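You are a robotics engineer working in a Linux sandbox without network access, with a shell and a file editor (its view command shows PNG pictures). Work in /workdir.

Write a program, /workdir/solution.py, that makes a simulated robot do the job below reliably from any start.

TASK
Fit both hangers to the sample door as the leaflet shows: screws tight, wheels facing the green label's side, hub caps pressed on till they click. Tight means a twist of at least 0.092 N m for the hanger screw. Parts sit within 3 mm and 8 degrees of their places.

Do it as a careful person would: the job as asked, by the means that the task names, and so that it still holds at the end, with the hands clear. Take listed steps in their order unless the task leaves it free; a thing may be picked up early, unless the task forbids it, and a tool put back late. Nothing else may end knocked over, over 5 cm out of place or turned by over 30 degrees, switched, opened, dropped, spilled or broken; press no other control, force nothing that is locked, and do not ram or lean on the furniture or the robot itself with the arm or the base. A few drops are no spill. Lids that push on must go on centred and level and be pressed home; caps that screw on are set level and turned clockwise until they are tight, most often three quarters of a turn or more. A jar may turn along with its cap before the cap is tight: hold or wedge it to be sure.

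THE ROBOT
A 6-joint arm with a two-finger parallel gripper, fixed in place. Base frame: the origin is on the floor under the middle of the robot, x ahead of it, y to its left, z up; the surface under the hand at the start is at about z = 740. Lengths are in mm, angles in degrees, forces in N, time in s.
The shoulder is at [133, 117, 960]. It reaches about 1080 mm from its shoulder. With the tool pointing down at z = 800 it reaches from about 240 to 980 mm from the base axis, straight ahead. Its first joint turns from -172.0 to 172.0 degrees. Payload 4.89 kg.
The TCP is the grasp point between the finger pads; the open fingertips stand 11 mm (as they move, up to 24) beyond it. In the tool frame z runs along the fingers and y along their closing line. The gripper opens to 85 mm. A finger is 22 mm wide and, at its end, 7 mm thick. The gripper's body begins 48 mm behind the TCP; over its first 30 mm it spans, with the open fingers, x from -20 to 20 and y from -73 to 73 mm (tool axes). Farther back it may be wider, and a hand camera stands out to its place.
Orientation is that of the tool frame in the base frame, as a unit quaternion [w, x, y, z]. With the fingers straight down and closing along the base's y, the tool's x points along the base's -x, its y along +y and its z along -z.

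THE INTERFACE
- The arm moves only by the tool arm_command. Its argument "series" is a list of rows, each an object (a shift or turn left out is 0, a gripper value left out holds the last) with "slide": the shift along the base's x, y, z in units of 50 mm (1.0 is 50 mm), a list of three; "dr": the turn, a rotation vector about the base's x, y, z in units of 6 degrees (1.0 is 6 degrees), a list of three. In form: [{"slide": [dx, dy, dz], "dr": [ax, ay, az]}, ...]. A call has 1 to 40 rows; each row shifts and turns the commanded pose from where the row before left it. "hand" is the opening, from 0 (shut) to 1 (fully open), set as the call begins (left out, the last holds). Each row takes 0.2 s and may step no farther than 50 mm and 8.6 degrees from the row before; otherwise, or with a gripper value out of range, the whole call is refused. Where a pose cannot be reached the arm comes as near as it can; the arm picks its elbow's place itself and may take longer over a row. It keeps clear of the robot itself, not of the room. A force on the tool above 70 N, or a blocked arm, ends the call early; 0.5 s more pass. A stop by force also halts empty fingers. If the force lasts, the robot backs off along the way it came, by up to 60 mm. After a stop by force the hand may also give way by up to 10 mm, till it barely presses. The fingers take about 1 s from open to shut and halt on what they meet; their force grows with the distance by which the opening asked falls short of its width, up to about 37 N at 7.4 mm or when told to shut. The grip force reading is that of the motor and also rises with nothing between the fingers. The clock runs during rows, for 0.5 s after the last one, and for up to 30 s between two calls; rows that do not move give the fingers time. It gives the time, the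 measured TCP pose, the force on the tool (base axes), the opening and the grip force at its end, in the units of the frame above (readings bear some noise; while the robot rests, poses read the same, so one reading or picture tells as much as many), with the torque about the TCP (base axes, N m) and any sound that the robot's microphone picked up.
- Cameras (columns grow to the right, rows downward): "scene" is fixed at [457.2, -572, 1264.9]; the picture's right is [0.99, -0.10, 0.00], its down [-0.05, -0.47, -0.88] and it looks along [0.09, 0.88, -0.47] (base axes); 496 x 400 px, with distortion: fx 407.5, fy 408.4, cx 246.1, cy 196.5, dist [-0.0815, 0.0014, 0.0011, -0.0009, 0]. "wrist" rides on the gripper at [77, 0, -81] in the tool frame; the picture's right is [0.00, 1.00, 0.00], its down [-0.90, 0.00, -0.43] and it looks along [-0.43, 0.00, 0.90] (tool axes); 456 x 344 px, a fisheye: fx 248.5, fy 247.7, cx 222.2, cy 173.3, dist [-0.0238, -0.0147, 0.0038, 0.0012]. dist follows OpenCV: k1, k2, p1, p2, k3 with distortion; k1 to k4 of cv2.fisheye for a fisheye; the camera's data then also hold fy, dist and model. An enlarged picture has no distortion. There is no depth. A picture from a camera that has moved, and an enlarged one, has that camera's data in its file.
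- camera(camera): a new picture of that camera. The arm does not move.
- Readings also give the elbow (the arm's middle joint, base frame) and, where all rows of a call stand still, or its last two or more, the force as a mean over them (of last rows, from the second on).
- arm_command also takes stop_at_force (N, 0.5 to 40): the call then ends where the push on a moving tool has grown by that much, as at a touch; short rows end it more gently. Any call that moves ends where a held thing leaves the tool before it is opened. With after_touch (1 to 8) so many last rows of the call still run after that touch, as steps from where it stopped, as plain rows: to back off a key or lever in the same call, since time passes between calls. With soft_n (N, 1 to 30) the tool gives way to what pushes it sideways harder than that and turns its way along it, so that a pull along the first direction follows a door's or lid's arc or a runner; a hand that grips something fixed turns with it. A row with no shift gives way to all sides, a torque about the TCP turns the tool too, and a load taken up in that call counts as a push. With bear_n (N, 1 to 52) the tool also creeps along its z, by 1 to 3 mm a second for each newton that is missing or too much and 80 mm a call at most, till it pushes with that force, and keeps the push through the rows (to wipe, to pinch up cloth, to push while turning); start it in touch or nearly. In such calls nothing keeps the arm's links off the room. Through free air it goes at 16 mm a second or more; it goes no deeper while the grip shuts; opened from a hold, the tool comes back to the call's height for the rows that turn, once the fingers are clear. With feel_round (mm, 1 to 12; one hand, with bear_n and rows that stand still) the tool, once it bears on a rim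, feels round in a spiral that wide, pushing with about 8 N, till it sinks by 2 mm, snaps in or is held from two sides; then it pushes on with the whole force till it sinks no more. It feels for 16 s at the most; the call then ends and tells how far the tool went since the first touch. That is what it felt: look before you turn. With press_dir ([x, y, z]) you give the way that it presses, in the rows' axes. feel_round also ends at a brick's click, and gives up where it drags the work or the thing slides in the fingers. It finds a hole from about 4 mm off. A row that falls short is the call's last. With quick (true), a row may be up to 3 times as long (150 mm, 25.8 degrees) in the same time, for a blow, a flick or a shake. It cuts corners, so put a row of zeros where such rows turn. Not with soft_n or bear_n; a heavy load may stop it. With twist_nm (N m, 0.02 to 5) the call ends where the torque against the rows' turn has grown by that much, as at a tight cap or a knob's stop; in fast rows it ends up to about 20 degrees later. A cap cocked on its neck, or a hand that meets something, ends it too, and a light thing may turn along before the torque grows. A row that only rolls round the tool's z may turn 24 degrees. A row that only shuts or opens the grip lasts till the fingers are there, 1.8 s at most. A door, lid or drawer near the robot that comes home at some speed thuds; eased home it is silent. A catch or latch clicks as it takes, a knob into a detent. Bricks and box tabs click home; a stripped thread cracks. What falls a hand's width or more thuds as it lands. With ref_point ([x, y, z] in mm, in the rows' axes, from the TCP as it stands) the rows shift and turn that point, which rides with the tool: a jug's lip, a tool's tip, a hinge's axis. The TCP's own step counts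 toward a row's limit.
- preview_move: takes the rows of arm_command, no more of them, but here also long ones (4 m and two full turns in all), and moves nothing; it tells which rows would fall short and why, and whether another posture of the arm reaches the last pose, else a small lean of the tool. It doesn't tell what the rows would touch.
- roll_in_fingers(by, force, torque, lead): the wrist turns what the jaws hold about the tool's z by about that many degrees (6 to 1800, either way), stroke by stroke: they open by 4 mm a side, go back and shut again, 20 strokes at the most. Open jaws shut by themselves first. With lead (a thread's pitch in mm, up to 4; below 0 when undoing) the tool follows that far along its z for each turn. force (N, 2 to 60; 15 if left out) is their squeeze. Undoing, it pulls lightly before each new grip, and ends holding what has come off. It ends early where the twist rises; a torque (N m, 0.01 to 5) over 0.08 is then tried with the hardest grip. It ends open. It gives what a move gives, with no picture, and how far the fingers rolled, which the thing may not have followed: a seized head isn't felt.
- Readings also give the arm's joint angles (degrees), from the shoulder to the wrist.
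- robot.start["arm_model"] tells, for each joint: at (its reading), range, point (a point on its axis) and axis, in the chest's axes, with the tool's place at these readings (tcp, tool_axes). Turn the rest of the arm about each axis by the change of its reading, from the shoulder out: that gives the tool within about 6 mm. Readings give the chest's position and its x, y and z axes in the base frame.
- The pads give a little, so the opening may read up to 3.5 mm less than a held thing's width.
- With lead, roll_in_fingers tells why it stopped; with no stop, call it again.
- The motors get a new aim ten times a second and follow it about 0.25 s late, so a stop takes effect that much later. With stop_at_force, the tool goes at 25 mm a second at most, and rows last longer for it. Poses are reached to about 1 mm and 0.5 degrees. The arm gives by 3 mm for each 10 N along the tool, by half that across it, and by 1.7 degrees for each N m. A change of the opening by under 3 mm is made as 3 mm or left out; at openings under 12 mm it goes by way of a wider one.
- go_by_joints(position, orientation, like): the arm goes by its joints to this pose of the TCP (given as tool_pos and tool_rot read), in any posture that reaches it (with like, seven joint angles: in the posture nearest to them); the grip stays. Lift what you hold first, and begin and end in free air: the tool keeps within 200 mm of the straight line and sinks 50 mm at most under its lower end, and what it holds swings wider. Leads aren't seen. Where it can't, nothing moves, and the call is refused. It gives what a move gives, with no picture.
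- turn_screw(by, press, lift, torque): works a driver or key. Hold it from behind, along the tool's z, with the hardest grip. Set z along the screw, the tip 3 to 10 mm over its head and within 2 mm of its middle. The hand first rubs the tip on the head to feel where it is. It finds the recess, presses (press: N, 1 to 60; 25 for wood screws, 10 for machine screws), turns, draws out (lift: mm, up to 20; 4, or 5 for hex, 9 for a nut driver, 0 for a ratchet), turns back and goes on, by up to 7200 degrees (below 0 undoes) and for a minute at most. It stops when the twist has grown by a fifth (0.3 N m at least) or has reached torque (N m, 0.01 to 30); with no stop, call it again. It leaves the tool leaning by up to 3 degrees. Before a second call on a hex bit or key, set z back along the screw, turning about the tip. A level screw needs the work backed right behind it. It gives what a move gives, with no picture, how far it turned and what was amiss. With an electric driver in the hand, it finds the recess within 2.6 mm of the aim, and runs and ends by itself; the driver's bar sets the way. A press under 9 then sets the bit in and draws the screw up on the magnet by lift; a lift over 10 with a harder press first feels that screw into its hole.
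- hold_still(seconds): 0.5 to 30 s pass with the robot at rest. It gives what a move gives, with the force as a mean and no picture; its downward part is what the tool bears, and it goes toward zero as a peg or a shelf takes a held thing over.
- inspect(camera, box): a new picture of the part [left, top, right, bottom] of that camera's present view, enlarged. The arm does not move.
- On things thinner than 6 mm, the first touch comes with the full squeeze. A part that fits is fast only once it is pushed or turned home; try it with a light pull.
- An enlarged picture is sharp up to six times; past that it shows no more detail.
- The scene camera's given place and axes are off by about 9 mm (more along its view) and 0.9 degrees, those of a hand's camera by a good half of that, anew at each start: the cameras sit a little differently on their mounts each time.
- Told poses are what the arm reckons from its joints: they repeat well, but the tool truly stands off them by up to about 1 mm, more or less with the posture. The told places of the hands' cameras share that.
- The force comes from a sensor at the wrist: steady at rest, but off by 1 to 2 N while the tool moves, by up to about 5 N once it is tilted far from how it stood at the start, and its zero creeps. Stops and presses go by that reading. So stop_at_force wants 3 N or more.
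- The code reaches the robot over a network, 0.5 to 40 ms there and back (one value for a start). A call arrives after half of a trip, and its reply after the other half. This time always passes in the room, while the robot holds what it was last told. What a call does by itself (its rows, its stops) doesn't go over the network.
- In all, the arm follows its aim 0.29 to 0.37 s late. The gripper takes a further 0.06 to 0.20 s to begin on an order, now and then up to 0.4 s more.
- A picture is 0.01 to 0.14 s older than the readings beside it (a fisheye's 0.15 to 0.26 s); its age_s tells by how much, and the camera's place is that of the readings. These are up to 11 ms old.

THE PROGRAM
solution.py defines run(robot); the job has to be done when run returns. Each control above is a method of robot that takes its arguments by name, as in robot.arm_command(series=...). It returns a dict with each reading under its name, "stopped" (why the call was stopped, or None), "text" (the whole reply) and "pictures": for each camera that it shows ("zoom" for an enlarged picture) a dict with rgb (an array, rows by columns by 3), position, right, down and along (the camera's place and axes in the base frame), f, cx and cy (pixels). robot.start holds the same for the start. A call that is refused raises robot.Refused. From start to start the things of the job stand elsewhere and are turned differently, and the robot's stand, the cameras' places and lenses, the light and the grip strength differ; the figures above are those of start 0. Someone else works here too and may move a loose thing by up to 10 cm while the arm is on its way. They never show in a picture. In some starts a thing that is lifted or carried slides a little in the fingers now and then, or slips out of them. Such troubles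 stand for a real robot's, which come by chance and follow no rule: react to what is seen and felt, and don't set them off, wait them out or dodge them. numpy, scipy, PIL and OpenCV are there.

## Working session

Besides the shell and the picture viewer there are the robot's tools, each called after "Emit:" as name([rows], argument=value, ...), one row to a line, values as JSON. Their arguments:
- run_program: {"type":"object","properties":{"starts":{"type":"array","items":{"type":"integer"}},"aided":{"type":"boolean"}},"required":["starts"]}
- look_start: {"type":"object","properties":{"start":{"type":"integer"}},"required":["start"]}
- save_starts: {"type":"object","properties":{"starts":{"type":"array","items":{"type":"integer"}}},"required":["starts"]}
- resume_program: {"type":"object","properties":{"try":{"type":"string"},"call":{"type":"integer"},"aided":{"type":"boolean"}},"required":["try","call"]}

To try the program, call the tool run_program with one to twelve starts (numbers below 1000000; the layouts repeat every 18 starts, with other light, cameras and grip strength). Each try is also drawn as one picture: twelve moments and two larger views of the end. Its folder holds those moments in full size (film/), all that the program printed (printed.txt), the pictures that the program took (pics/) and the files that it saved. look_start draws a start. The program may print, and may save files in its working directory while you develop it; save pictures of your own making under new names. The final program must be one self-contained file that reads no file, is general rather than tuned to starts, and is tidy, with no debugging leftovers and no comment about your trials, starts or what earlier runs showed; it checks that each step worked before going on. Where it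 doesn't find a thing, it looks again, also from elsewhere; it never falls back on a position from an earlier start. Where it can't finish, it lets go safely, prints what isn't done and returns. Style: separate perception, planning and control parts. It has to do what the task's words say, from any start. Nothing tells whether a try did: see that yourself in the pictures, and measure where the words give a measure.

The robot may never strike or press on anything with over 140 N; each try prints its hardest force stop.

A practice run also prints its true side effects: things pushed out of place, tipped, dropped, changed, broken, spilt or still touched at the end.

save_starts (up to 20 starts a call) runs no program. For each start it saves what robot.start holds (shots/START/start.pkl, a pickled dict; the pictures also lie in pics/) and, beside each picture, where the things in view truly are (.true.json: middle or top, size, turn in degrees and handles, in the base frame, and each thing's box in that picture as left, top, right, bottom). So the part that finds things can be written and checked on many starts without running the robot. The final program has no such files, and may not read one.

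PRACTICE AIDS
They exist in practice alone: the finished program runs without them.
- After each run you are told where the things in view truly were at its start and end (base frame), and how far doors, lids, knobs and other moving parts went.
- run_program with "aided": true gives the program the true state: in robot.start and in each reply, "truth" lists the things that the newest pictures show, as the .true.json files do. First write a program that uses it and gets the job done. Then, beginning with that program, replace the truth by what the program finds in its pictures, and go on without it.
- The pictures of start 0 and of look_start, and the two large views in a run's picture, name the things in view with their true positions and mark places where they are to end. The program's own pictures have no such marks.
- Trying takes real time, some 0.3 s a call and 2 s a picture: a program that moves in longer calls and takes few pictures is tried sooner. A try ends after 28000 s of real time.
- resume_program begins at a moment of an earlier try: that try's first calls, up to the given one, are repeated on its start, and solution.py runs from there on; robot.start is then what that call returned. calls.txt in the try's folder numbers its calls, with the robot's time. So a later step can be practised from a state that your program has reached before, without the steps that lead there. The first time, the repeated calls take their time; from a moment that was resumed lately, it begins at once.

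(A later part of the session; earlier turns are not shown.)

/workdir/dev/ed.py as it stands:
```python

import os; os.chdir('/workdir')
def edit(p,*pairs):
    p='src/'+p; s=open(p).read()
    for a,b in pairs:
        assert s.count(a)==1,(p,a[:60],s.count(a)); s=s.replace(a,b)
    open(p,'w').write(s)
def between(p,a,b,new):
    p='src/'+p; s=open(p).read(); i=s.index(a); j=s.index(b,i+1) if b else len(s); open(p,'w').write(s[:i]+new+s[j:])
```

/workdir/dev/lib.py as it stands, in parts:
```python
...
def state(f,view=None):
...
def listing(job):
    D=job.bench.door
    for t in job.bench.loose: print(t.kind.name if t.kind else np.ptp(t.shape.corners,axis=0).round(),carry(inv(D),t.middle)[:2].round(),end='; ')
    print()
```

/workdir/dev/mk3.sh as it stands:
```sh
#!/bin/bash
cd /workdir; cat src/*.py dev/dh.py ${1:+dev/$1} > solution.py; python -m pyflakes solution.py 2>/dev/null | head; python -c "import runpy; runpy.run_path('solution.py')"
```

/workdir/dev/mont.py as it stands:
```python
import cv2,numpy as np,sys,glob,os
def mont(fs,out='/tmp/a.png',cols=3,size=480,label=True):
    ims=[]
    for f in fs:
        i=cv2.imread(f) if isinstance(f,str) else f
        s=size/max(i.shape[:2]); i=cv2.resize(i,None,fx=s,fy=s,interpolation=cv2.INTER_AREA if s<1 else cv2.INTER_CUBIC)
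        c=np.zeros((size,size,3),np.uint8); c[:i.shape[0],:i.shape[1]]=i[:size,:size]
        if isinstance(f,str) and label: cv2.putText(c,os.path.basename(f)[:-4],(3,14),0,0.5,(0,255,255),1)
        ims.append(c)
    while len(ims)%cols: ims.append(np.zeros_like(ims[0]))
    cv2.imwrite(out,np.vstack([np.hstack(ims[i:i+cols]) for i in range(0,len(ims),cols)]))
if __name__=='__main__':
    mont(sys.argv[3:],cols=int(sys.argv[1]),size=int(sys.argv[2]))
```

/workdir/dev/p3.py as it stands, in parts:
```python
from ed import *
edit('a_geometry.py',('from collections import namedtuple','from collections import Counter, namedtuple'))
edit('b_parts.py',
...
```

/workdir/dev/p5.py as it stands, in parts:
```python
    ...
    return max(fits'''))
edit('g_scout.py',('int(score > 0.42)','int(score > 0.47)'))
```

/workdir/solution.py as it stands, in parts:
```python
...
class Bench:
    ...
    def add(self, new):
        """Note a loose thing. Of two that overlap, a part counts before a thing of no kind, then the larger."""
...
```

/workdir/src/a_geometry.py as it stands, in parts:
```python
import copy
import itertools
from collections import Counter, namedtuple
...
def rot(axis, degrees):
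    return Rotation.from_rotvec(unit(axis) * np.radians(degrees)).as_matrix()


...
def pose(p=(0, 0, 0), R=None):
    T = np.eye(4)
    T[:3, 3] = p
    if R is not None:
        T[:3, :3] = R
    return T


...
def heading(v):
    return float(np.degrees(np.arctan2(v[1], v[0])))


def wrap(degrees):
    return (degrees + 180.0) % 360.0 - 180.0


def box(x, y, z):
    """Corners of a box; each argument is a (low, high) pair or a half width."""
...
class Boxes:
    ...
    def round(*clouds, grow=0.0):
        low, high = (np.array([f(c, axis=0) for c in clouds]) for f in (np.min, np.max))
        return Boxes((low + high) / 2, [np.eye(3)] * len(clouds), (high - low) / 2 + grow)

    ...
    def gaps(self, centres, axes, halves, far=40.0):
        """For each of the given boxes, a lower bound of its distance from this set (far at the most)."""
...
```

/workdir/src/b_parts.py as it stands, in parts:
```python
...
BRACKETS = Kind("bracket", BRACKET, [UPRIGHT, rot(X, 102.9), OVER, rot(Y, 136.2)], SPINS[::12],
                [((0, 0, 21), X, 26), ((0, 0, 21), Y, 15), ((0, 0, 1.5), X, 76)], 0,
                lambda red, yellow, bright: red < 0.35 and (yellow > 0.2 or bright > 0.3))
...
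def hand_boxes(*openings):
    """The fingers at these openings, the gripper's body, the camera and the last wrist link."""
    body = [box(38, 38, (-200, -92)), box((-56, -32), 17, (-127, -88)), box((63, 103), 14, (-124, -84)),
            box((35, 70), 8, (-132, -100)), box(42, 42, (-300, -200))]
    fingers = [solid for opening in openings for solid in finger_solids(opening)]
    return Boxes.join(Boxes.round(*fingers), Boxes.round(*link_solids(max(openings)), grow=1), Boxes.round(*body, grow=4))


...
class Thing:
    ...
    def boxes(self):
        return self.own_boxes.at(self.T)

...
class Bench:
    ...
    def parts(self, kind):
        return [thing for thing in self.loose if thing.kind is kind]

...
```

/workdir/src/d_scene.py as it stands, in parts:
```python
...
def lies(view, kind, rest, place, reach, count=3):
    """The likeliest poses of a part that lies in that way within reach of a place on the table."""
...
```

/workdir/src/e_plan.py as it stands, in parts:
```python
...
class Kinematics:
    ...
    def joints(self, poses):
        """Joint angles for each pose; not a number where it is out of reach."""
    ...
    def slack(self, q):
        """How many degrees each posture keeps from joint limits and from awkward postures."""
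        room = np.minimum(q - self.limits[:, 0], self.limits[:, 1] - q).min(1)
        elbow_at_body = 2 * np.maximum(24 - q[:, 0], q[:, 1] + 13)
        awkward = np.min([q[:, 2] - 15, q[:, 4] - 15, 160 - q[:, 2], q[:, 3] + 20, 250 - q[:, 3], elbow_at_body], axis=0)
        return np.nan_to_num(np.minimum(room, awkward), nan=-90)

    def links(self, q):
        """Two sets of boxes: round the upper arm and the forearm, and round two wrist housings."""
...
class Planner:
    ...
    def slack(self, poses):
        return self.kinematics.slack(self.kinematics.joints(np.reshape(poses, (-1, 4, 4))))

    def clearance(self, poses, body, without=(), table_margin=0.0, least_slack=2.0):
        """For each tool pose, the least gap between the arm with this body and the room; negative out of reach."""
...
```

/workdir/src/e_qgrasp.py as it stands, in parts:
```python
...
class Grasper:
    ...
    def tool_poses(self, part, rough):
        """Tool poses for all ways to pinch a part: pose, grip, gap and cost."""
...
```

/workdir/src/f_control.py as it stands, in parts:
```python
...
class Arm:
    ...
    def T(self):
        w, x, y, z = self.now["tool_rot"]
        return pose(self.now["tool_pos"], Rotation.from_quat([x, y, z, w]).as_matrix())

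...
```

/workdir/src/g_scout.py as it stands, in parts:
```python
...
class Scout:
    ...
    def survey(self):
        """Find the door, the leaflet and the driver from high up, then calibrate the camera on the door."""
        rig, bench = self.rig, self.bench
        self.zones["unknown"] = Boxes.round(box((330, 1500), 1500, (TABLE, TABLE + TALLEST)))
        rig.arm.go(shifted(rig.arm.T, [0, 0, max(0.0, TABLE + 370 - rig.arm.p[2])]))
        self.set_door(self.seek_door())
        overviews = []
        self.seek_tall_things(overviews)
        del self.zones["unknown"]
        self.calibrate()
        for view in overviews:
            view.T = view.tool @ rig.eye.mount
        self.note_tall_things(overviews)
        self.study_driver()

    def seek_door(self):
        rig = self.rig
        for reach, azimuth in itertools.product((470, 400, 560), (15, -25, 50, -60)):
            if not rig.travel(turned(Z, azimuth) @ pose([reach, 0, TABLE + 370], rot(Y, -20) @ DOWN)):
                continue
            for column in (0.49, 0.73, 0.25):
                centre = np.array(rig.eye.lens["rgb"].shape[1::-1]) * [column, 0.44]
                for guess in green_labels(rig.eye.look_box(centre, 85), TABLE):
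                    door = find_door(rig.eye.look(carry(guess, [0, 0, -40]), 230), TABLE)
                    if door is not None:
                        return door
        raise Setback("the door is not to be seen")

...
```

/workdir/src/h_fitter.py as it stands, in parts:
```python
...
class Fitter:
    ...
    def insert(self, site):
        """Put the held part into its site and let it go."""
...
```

```bash
cd /workdir && for s in 59 72 80 81 82; do echo "## $s"; grep -E "SETBACK|TIPPED|RESULT|rough|shove " runs/052_start$s/log.txt | cut -c1-70 | tr '\n' ';'; echo; done; echo "## 65"; grep -E "====|SETBACK|TIPPED|RESULT|holds|rough|shove |heard" runs/052_start65/log.txt | grep -v "snap" | cut -c1-170 | head -40
```

```text
## 59
[148] TIPPED bracket 1;[176] SETBACK a move was cut short;[187] rough 446 {'lean': 6, 'az': 140, 'camup': True, 'w': 34.0, 'op':;[245] SETBACK a bracket slid in the fingers;[303] RESULT ok;[328] SETBACK (tip) a move was cut short;[472] RESULT ok;[507] TIPPED post 3;[587] RESULT ok;[623] TIPPED post 3;[702] RESULT ok;
## 72
[131] TIPPED bracket 1;[214] RESULT ok;[247] TIPPED bracket 1;[344] RESULT ok;[381] TIPPED post 2;[434] SETBACK a post has been moved;[490] RESULT ok;[508] rough 938 {'lean': 0, 'az': -180, 'camup': True, 'w': 20.0, 'op';[576] RESULT ok;
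## 80
[133] TIPPED bracket 1;[216] RESULT ok;[253] TIPPED bracket 1;[346] RESULT ok;[438] RESULT ok;[456] rough 658 {'lean': 0, 'az': -180, 'camup': True, 'w': 24.0, 'op';[527] RESULT ok;
## 81
[137] TIPPED bracket 1;[228] RESULT ok;[246] rough 640 {'lean': 0, 'az': -180, 'camup': True, 'w': 34.0, 'op';[318] RESULT ok;[354] TIPPED post 3;[450] RESULT ok;[468] rough 1780 {'lean': 0, 'az': -180, 'camup': True, 'w': 22.0, 'op;[575] RESULT ok;
## 82
[133] TIPPED bracket 1;[160] SETBACK a move was cut short;[305] RESULT ok;[338] TIPPED bracket 1;[418] RESULT ok;[465] TIPPED post 1;[552] RESULT ok;[570] rough 438 {'lean': 0, 'az': -180, 'camup': True, 'w': 46.0, 'op';[674] RESULT ok;
## 65
[133] ==== tip left bracket
[169] TIPPED bracket 1
[169] ==== left bracket
[178] holds bracket [384. 145. -91.] 0 [] staging ({'lean': 12, 'az': -180, 'camup': False, 'w': 26, 'op': 38.0, 'cost': 3.0}, [514.77, 607.98, 747.78], 0.0)
[215] holds bracket [249. 169. -88.] 94 {'lean': 0, 'az': -180, 'camup': True, 'w': 26, 'op': 38.0, 'cost': 0.0} staging None
[254] RESULT ok
[254] ==== tip right bracket
[268] SETBACK (tip) a bracket has been moved
[268] ==== right bracket
[287] holds bracket [414. -66. -88.] 0 [] staging None
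[287] rough 0 [] shoves 0
[288] SETBACK the hand cannot get at a bracket
[288] ==== right bracket
[297] holds bracket [414. -66. -88.] 0 [] staging None
[297] rough 0 [] shoves 0
[298] SETBACK the hand cannot get at a bracket
[298] ==== right bracket
[307] holds bracket [414. -66. -88.] 0 [] staging None
[307] rough 0 [] shoves 0
[308] SETBACK the hand cannot get at a bracket
[308] ==== right bracket
[317] holds bracket [415. -66. -88.] 0 [] staging None
[317] rough 0 [] shoves 0
[318] SETBACK the hand cannot get at a bracket
[318] ==== right bracket
[412] holds bracket [414. -66. -88.] 0 [] staging None
[412] rough 0 [] shoves 0
[413] SETBACK the hand cannot get at a bracket
[413] ==== tip left post
[446] TIPPED post 4
[446] ==== left post
[525] holds post [-130.  124.  -95.] 0 [] staging None
[525] rough 1827 {'lean': 0, 'az': -90, 'camup': True, 'w': 16.0, 'op': 28.0, 'cost': 0.8} shoves 0
[560] holds post [-13. 123. -92.] 0 [] staging ({'lean': 45, 'az': 90, 'camup': True, 'w': 53.5, 'op': 65.5, 'cost': 1.5}, [557.61, 327.25, 743.08], 8.382347845659421)
[596] holds post [-15. 130. -87.] 10 {'lean': 45, 'az': -97, 'camup': True, 'w': 19, 'op': 31.0, 'cost': 0.6} staging None
[633] RESULT ok
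```

```bash
cd /workdir && cat > /tmp/t15.py <<'E'
import sys,time; sys.path.insert(0,'/workdir/dev')
from lib import *
job=state('/workdir/runs/052_start65/s0288.pkl'); b=job.bench; g=job.fitter.grasper; pl=g.planner; listing(job)
print(pl.kinematics.foot,pl.kinematics.upper,pl.kinematics.fore,pl.kinematics.neck,pl.kinematics.hand,pl.kinematics.limits)
p=b.parts(BRACKETS)[0]; print(p.middle,heading(p.T[:3,0]))
for rough in (False,True):
    o=list(g.tool_poses(p,rough)); W=np.array([x[0] for x in o]); s=np.min([pl.slack(pose([0,0,z])@W) for z in (0,25,50)],axis=0); print(rough,len(o),(s>2).sum(),s.max())
    for i in np.argsort(-s)[:4]: print(s[i],W[i][:3,2],o[i][1].width,pl.kinematics.joints(W[i][None]),pl.clearance(W[i],hand_boxes(o[i][1].width+7),('litter',p),6))
E
python /tmp/t15.py
```

```text
[ 7. 39. 10.] [-63. 250.]; wheel [172. 186.]; cap [-77. 184.]; screw [-185.  187.]; post [-64. 116.]; [ 7.  9. 10.] [ 71. 101.]; screw block [-270.   64.]; wheel [ 149. -134.]; cap [  12. -128.]; post [284.  95.]; screw [-351.   49.]; screw [-314.  171.]; pull handle [-470.  -74.]; door stop [-470.   50.]; bracket [414. -66.]; 
[ 60.1  -0.1 960. ] 424.98688692180536 391.9844509518173 100.05207000000001 242.02459999999996 [[-170.  170.]
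 [ -95.  112.]
 [   2.  164.]
 [ -66.  273.]
 [-170.  170.]
 [-175.  175.]]
[751.77 773.94 754.61] -58.61005877756099
False 60 6 18.11036195369143
18.11036195369143 [ 0.67  0.41 -0.62] 26 [[ 43.07  82.85  33.11 167.37  99.18   7.25]] [-32.21]
14.823397539830253 [ 0.6   0.37 -0.71] 26 [[ 42.79  82.04  29.82 156.29  98.03   8.11]] [-32.38]
7.7056790807362425 [ 0.53  0.32 -0.79] 26 [[ 42.49  83.21  22.71 143.39  96.81   8.79]] [-13.65]
3.785899669018619 [ 0.53  0.32 -0.79] 26 [[  42.49   83.21   22.71  143.39   96.81 -171.21]] [-13.65]
True 1116 18 11.418259028210333
11.418259028210333 [ 0.43  0.51 -0.74] 82.0 [[ 39.09  83.7   26.42 151.6   82.72  -8.15]] [-45.6]
10.69481061422579 [ 0.33  0.58 -0.74] 80.0 [[ 37.29  83.82  25.69 149.23  75.03 162.72]] [-55.41]
10.694810614225691 [ 0.33  0.58 -0.74] 80.0 [[ 37.29  83.82  25.69 149.23  75.03 -17.28]] [-55.41]
10.52211833017898 [ 0.43  0.51 -0.74] 82.0 [[ 39.11  84.12  25.52 151.12  82.74  -8.14]] [-45.61]
```

```bash
cd /workdir && cat >> /tmp/t15.py <<'E'
o=list(g.tool_poses(p,False)); W=np.array([x[0] for x in o]); s=pl.slack(W)
for i in np.argsort(-s)[:8]:
    q=pl.kinematics.joints(W[i][None]); out=[]
    if not np.isfinite(q).all(): continue
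    for nm,(c,a,h) in zip(('limb','wrist'),pl.kinematics.links(q)):
        for j in range(2):
            for k,t in list(b.placed.items())+[(t.kind and t.kind.name,t) for t in b.loose]:
                gp=t.boxes.gaps(c[:,j],a[:,j],np.array([h[j]]))[0]
                if gp<12: out.append((nm,j,k,round(float(gp))))
    print(s[i].round(),q,out)
E
python /tmp/t15.py | tail -8
```

```text
10.694810614225691 [ 0.33  0.58 -0.74] 80.0 [[ 37.29  83.82  25.69 149.23  75.03 -17.28]] [-55.41]
10.52211833017898 [ 0.43  0.51 -0.74] 82.0 [[ 39.11  84.12  25.52 151.12  82.74  -8.14]] [-45.61]
18.0 [[ 43.07  82.85  33.11 167.37  99.18   7.25]] [('limb', 1, 'door', -24), ('limb', 1, 'feet', -7), ('limb', 1, 'left bracket', -4), ('wrist', 0, 'door', -24), ('wrist', 0, 'feet', -3), ('wrist', 0, 'left bracket', -1)]
15.0 [[ 42.79  82.04  29.82 156.29  98.03   8.11]] [('limb', 1, 'door', -24), ('limb', 1, 'left bracket', -8), ('wrist', 0, 'door', -20), ('wrist', 0, 'left bracket', -5)]
8.0 [[ 42.49  83.21  22.71 143.39  96.81   8.79]] [('limb', 1, 'door', 0), ('limb', 1, 'left bracket', 3), ('wrist', 0, 'door', -6), ('wrist', 0, 'left bracket', -5)]
4.0 [[  42.49   83.21   22.71  143.39   96.81 -171.21]] [('limb', 1, 'door', 0), ('limb', 1, 'left bracket', 3), ('wrist', 0, 'door', -6), ('wrist', 0, 'left bracket', -5)]
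3.0 [[  42.79   82.04   29.82  156.29   98.03 -171.89]] [('limb', 1, 'door', -24), ('limb', 1, 'left bracket', -8), ('wrist', 0, 'door', -20), ('wrist', 0, 'left bracket', -5)]
2.0 [[  43.07   82.85   33.11  167.37   99.18 -172.75]] [('limb', 1, 'door', -24), ('limb', 1, 'feet', -7), ('limb', 1, 'left bracket', -4), ('wrist', 0, 'door', -24), ('wrist', 0, 'feet', -3), ('wrist', 0, 'left bracket', -1)]
```

```bash
cd /workdir && cat > dev/final.sh <<'E'
#!/bin/bash
cd /workdir; cat src/*.py | grep -v '#DBG$' > solution.py; python -c "import runpy; runpy.run_path('solution.py')"
E
chmod +x dev/final.sh && dev/final.sh && python -m pyflakes solution.py; python - <<'E'
import ast,re,collections
s=open('/workdir/solution.py').read(); t=ast.parse(s); words=collections.Counter(re.findall(r'\w+',s))
names=set()
for n in ast.walk(t):
    if isinstance(n,(ast.FunctionDef,ast.ClassDef)): names.add(n.name)
    if isinstance(n,ast.Attribute) and isinstance(n.ctx,ast.Store): names.add(n.attr)
for n in t.body:
    if isinstance(n,ast.Assign): names|={x.id for x in ast.walk(n) if isinstance(x,ast.Name) and isinstance(x.ctx,ast.Store)}
print('once:',[n for n in names if words[n]<2])
for f in ast.walk(t):
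    if isinstance(f,ast.FunctionDef):
        st={x.id for x in ast.walk(f) if isinstance(x,ast.Name) and isinstance(x.ctx,ast.Store)}|{a.arg for a in f.args.args}
        ld={x.id for x in ast.walk(f) if isinstance(x,ast.Name) and isinstance(x.ctx,ast.Load)}
        if st-ld-{'_','self'}: print(f.name,st-ld-{'_','self'})
print(len(s.split('\n')),'lines; longest',max(map(len,s.split('\n'))), sum(len(l)>140 for l in s.split('\n')))
E
grep -n "log(" solution.py | grep -v np.log
```

```text
once: ['wrap']
survey {'bench'}
2379 lines; longest 150 5
python3.13: No module named pyflakes
```

```bash
cd /workdir && python - <<'E'
import sys; sys.path.insert(0,'dev')
from ed import *
edit('a_geometry.py',('''def wrap(degrees):
    return (degrees + 180.0) % 360.0 - 180.0


''',''),('import copy\n','''"""Fits both hangers to the sample door: brackets, screws, posts, wheels and hub caps, in the leaflet's order.

Perception fits models of the things to the edges in pictures of the wrist camera. Planning chooses holds and
routes that keep clear of what was seen. Control carries them out, checks each step and takes it up again if it failed.
"""

import copy
'''))
edit('g_scout.py',('''        rig, bench = self.rig, self.bench
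        self.zones["unknown"]''','''        rig = self.rig
        self.zones["unknown"]'''))
E
dev/final.sh; awk 'length>140{print FILENAME": "FNR": "$0}' src/*.py | grep -v DBG
```

```text
src/b_parts.py: 110:         sites += [Site(f"{side} bracket's {which} screw", SCREWS, pose([x + dx, 0, SCREW_STANDING]), -Z, 3.7, f"{side} bracket", 1.3, (3,), 2.0, None)
src/d_scene.py: 207:                 fits = [fit_pose([view], kind.shape, T, (3, 3, 0, 0, 0, 8), reaches=(2, 1.2, 0.7)) for T in lies(view, kind, rest, place, reach)]
src/e_qgrasp.py: 222:             contacts = [(behind - low, 0), (top - low, height / 4)] + [(top - high, 1 + height / 4)] * bool(0 < (high - low)[2] < height - 2)
src/g_scout.py: 79:         postures = ((0, -42, 170), (0, 25, 150), (75, 0, 190), (150, 10, 170), (-75, 0, 160), (-40, -25, 260), (40, -20, 200), (-140, 10, 200))
src/g_scout.py: 186:         places += [(pose([*thing.middle[:2], bench.table], rot(Z, heading(thing.T[:3, 0]))), np.ptp(thing.shape.corners, axis=0)[:2] / 2 + 10)
```

```bash
cd /workdir && python - <<'E'
import sys; sys.path.insert(0,'dev')
from ed import *
edit('b_parts.py',('''-Z, 3.7, f"{side} bracket", 1.3, (3,), 2.0, None)
                  for which''','''-Z, 3.7, f"{side} bracket",
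                       1.3, (3,), 2.0, None) for which'''))
edit('d_scene.py',('''reaches=(2, 1.2, 0.7)) for T in lies(view, kind, rest, place, reach)]''','''reaches=(2, 1.2, 0.7))
                        for T in lies(view, kind, rest, place, reach)]'''))
edit('e_qgrasp.py',('''(top - low, height / 4)] + [(top - high''','''(top - low, height / 4)]
            contacts += [(top - high'''))
edit('g_scout.py',('''(150, 10, 170), (-75''','''(150, 10, 170),
                    (-75'''),('''rot(Z, heading(thing.T[:3, 0]))), np.ptp(thing.shape.corners, axis=0)[:2] / 2 + 10)
                   for thing''','''rot(Z, heading(thing.T[:3, 0]))),
                    np.ptp(thing.shape.corners, axis=0)[:2] / 2 + 10) for thing'''))
E
dev/mk3.sh
```

```text
(no output)
```

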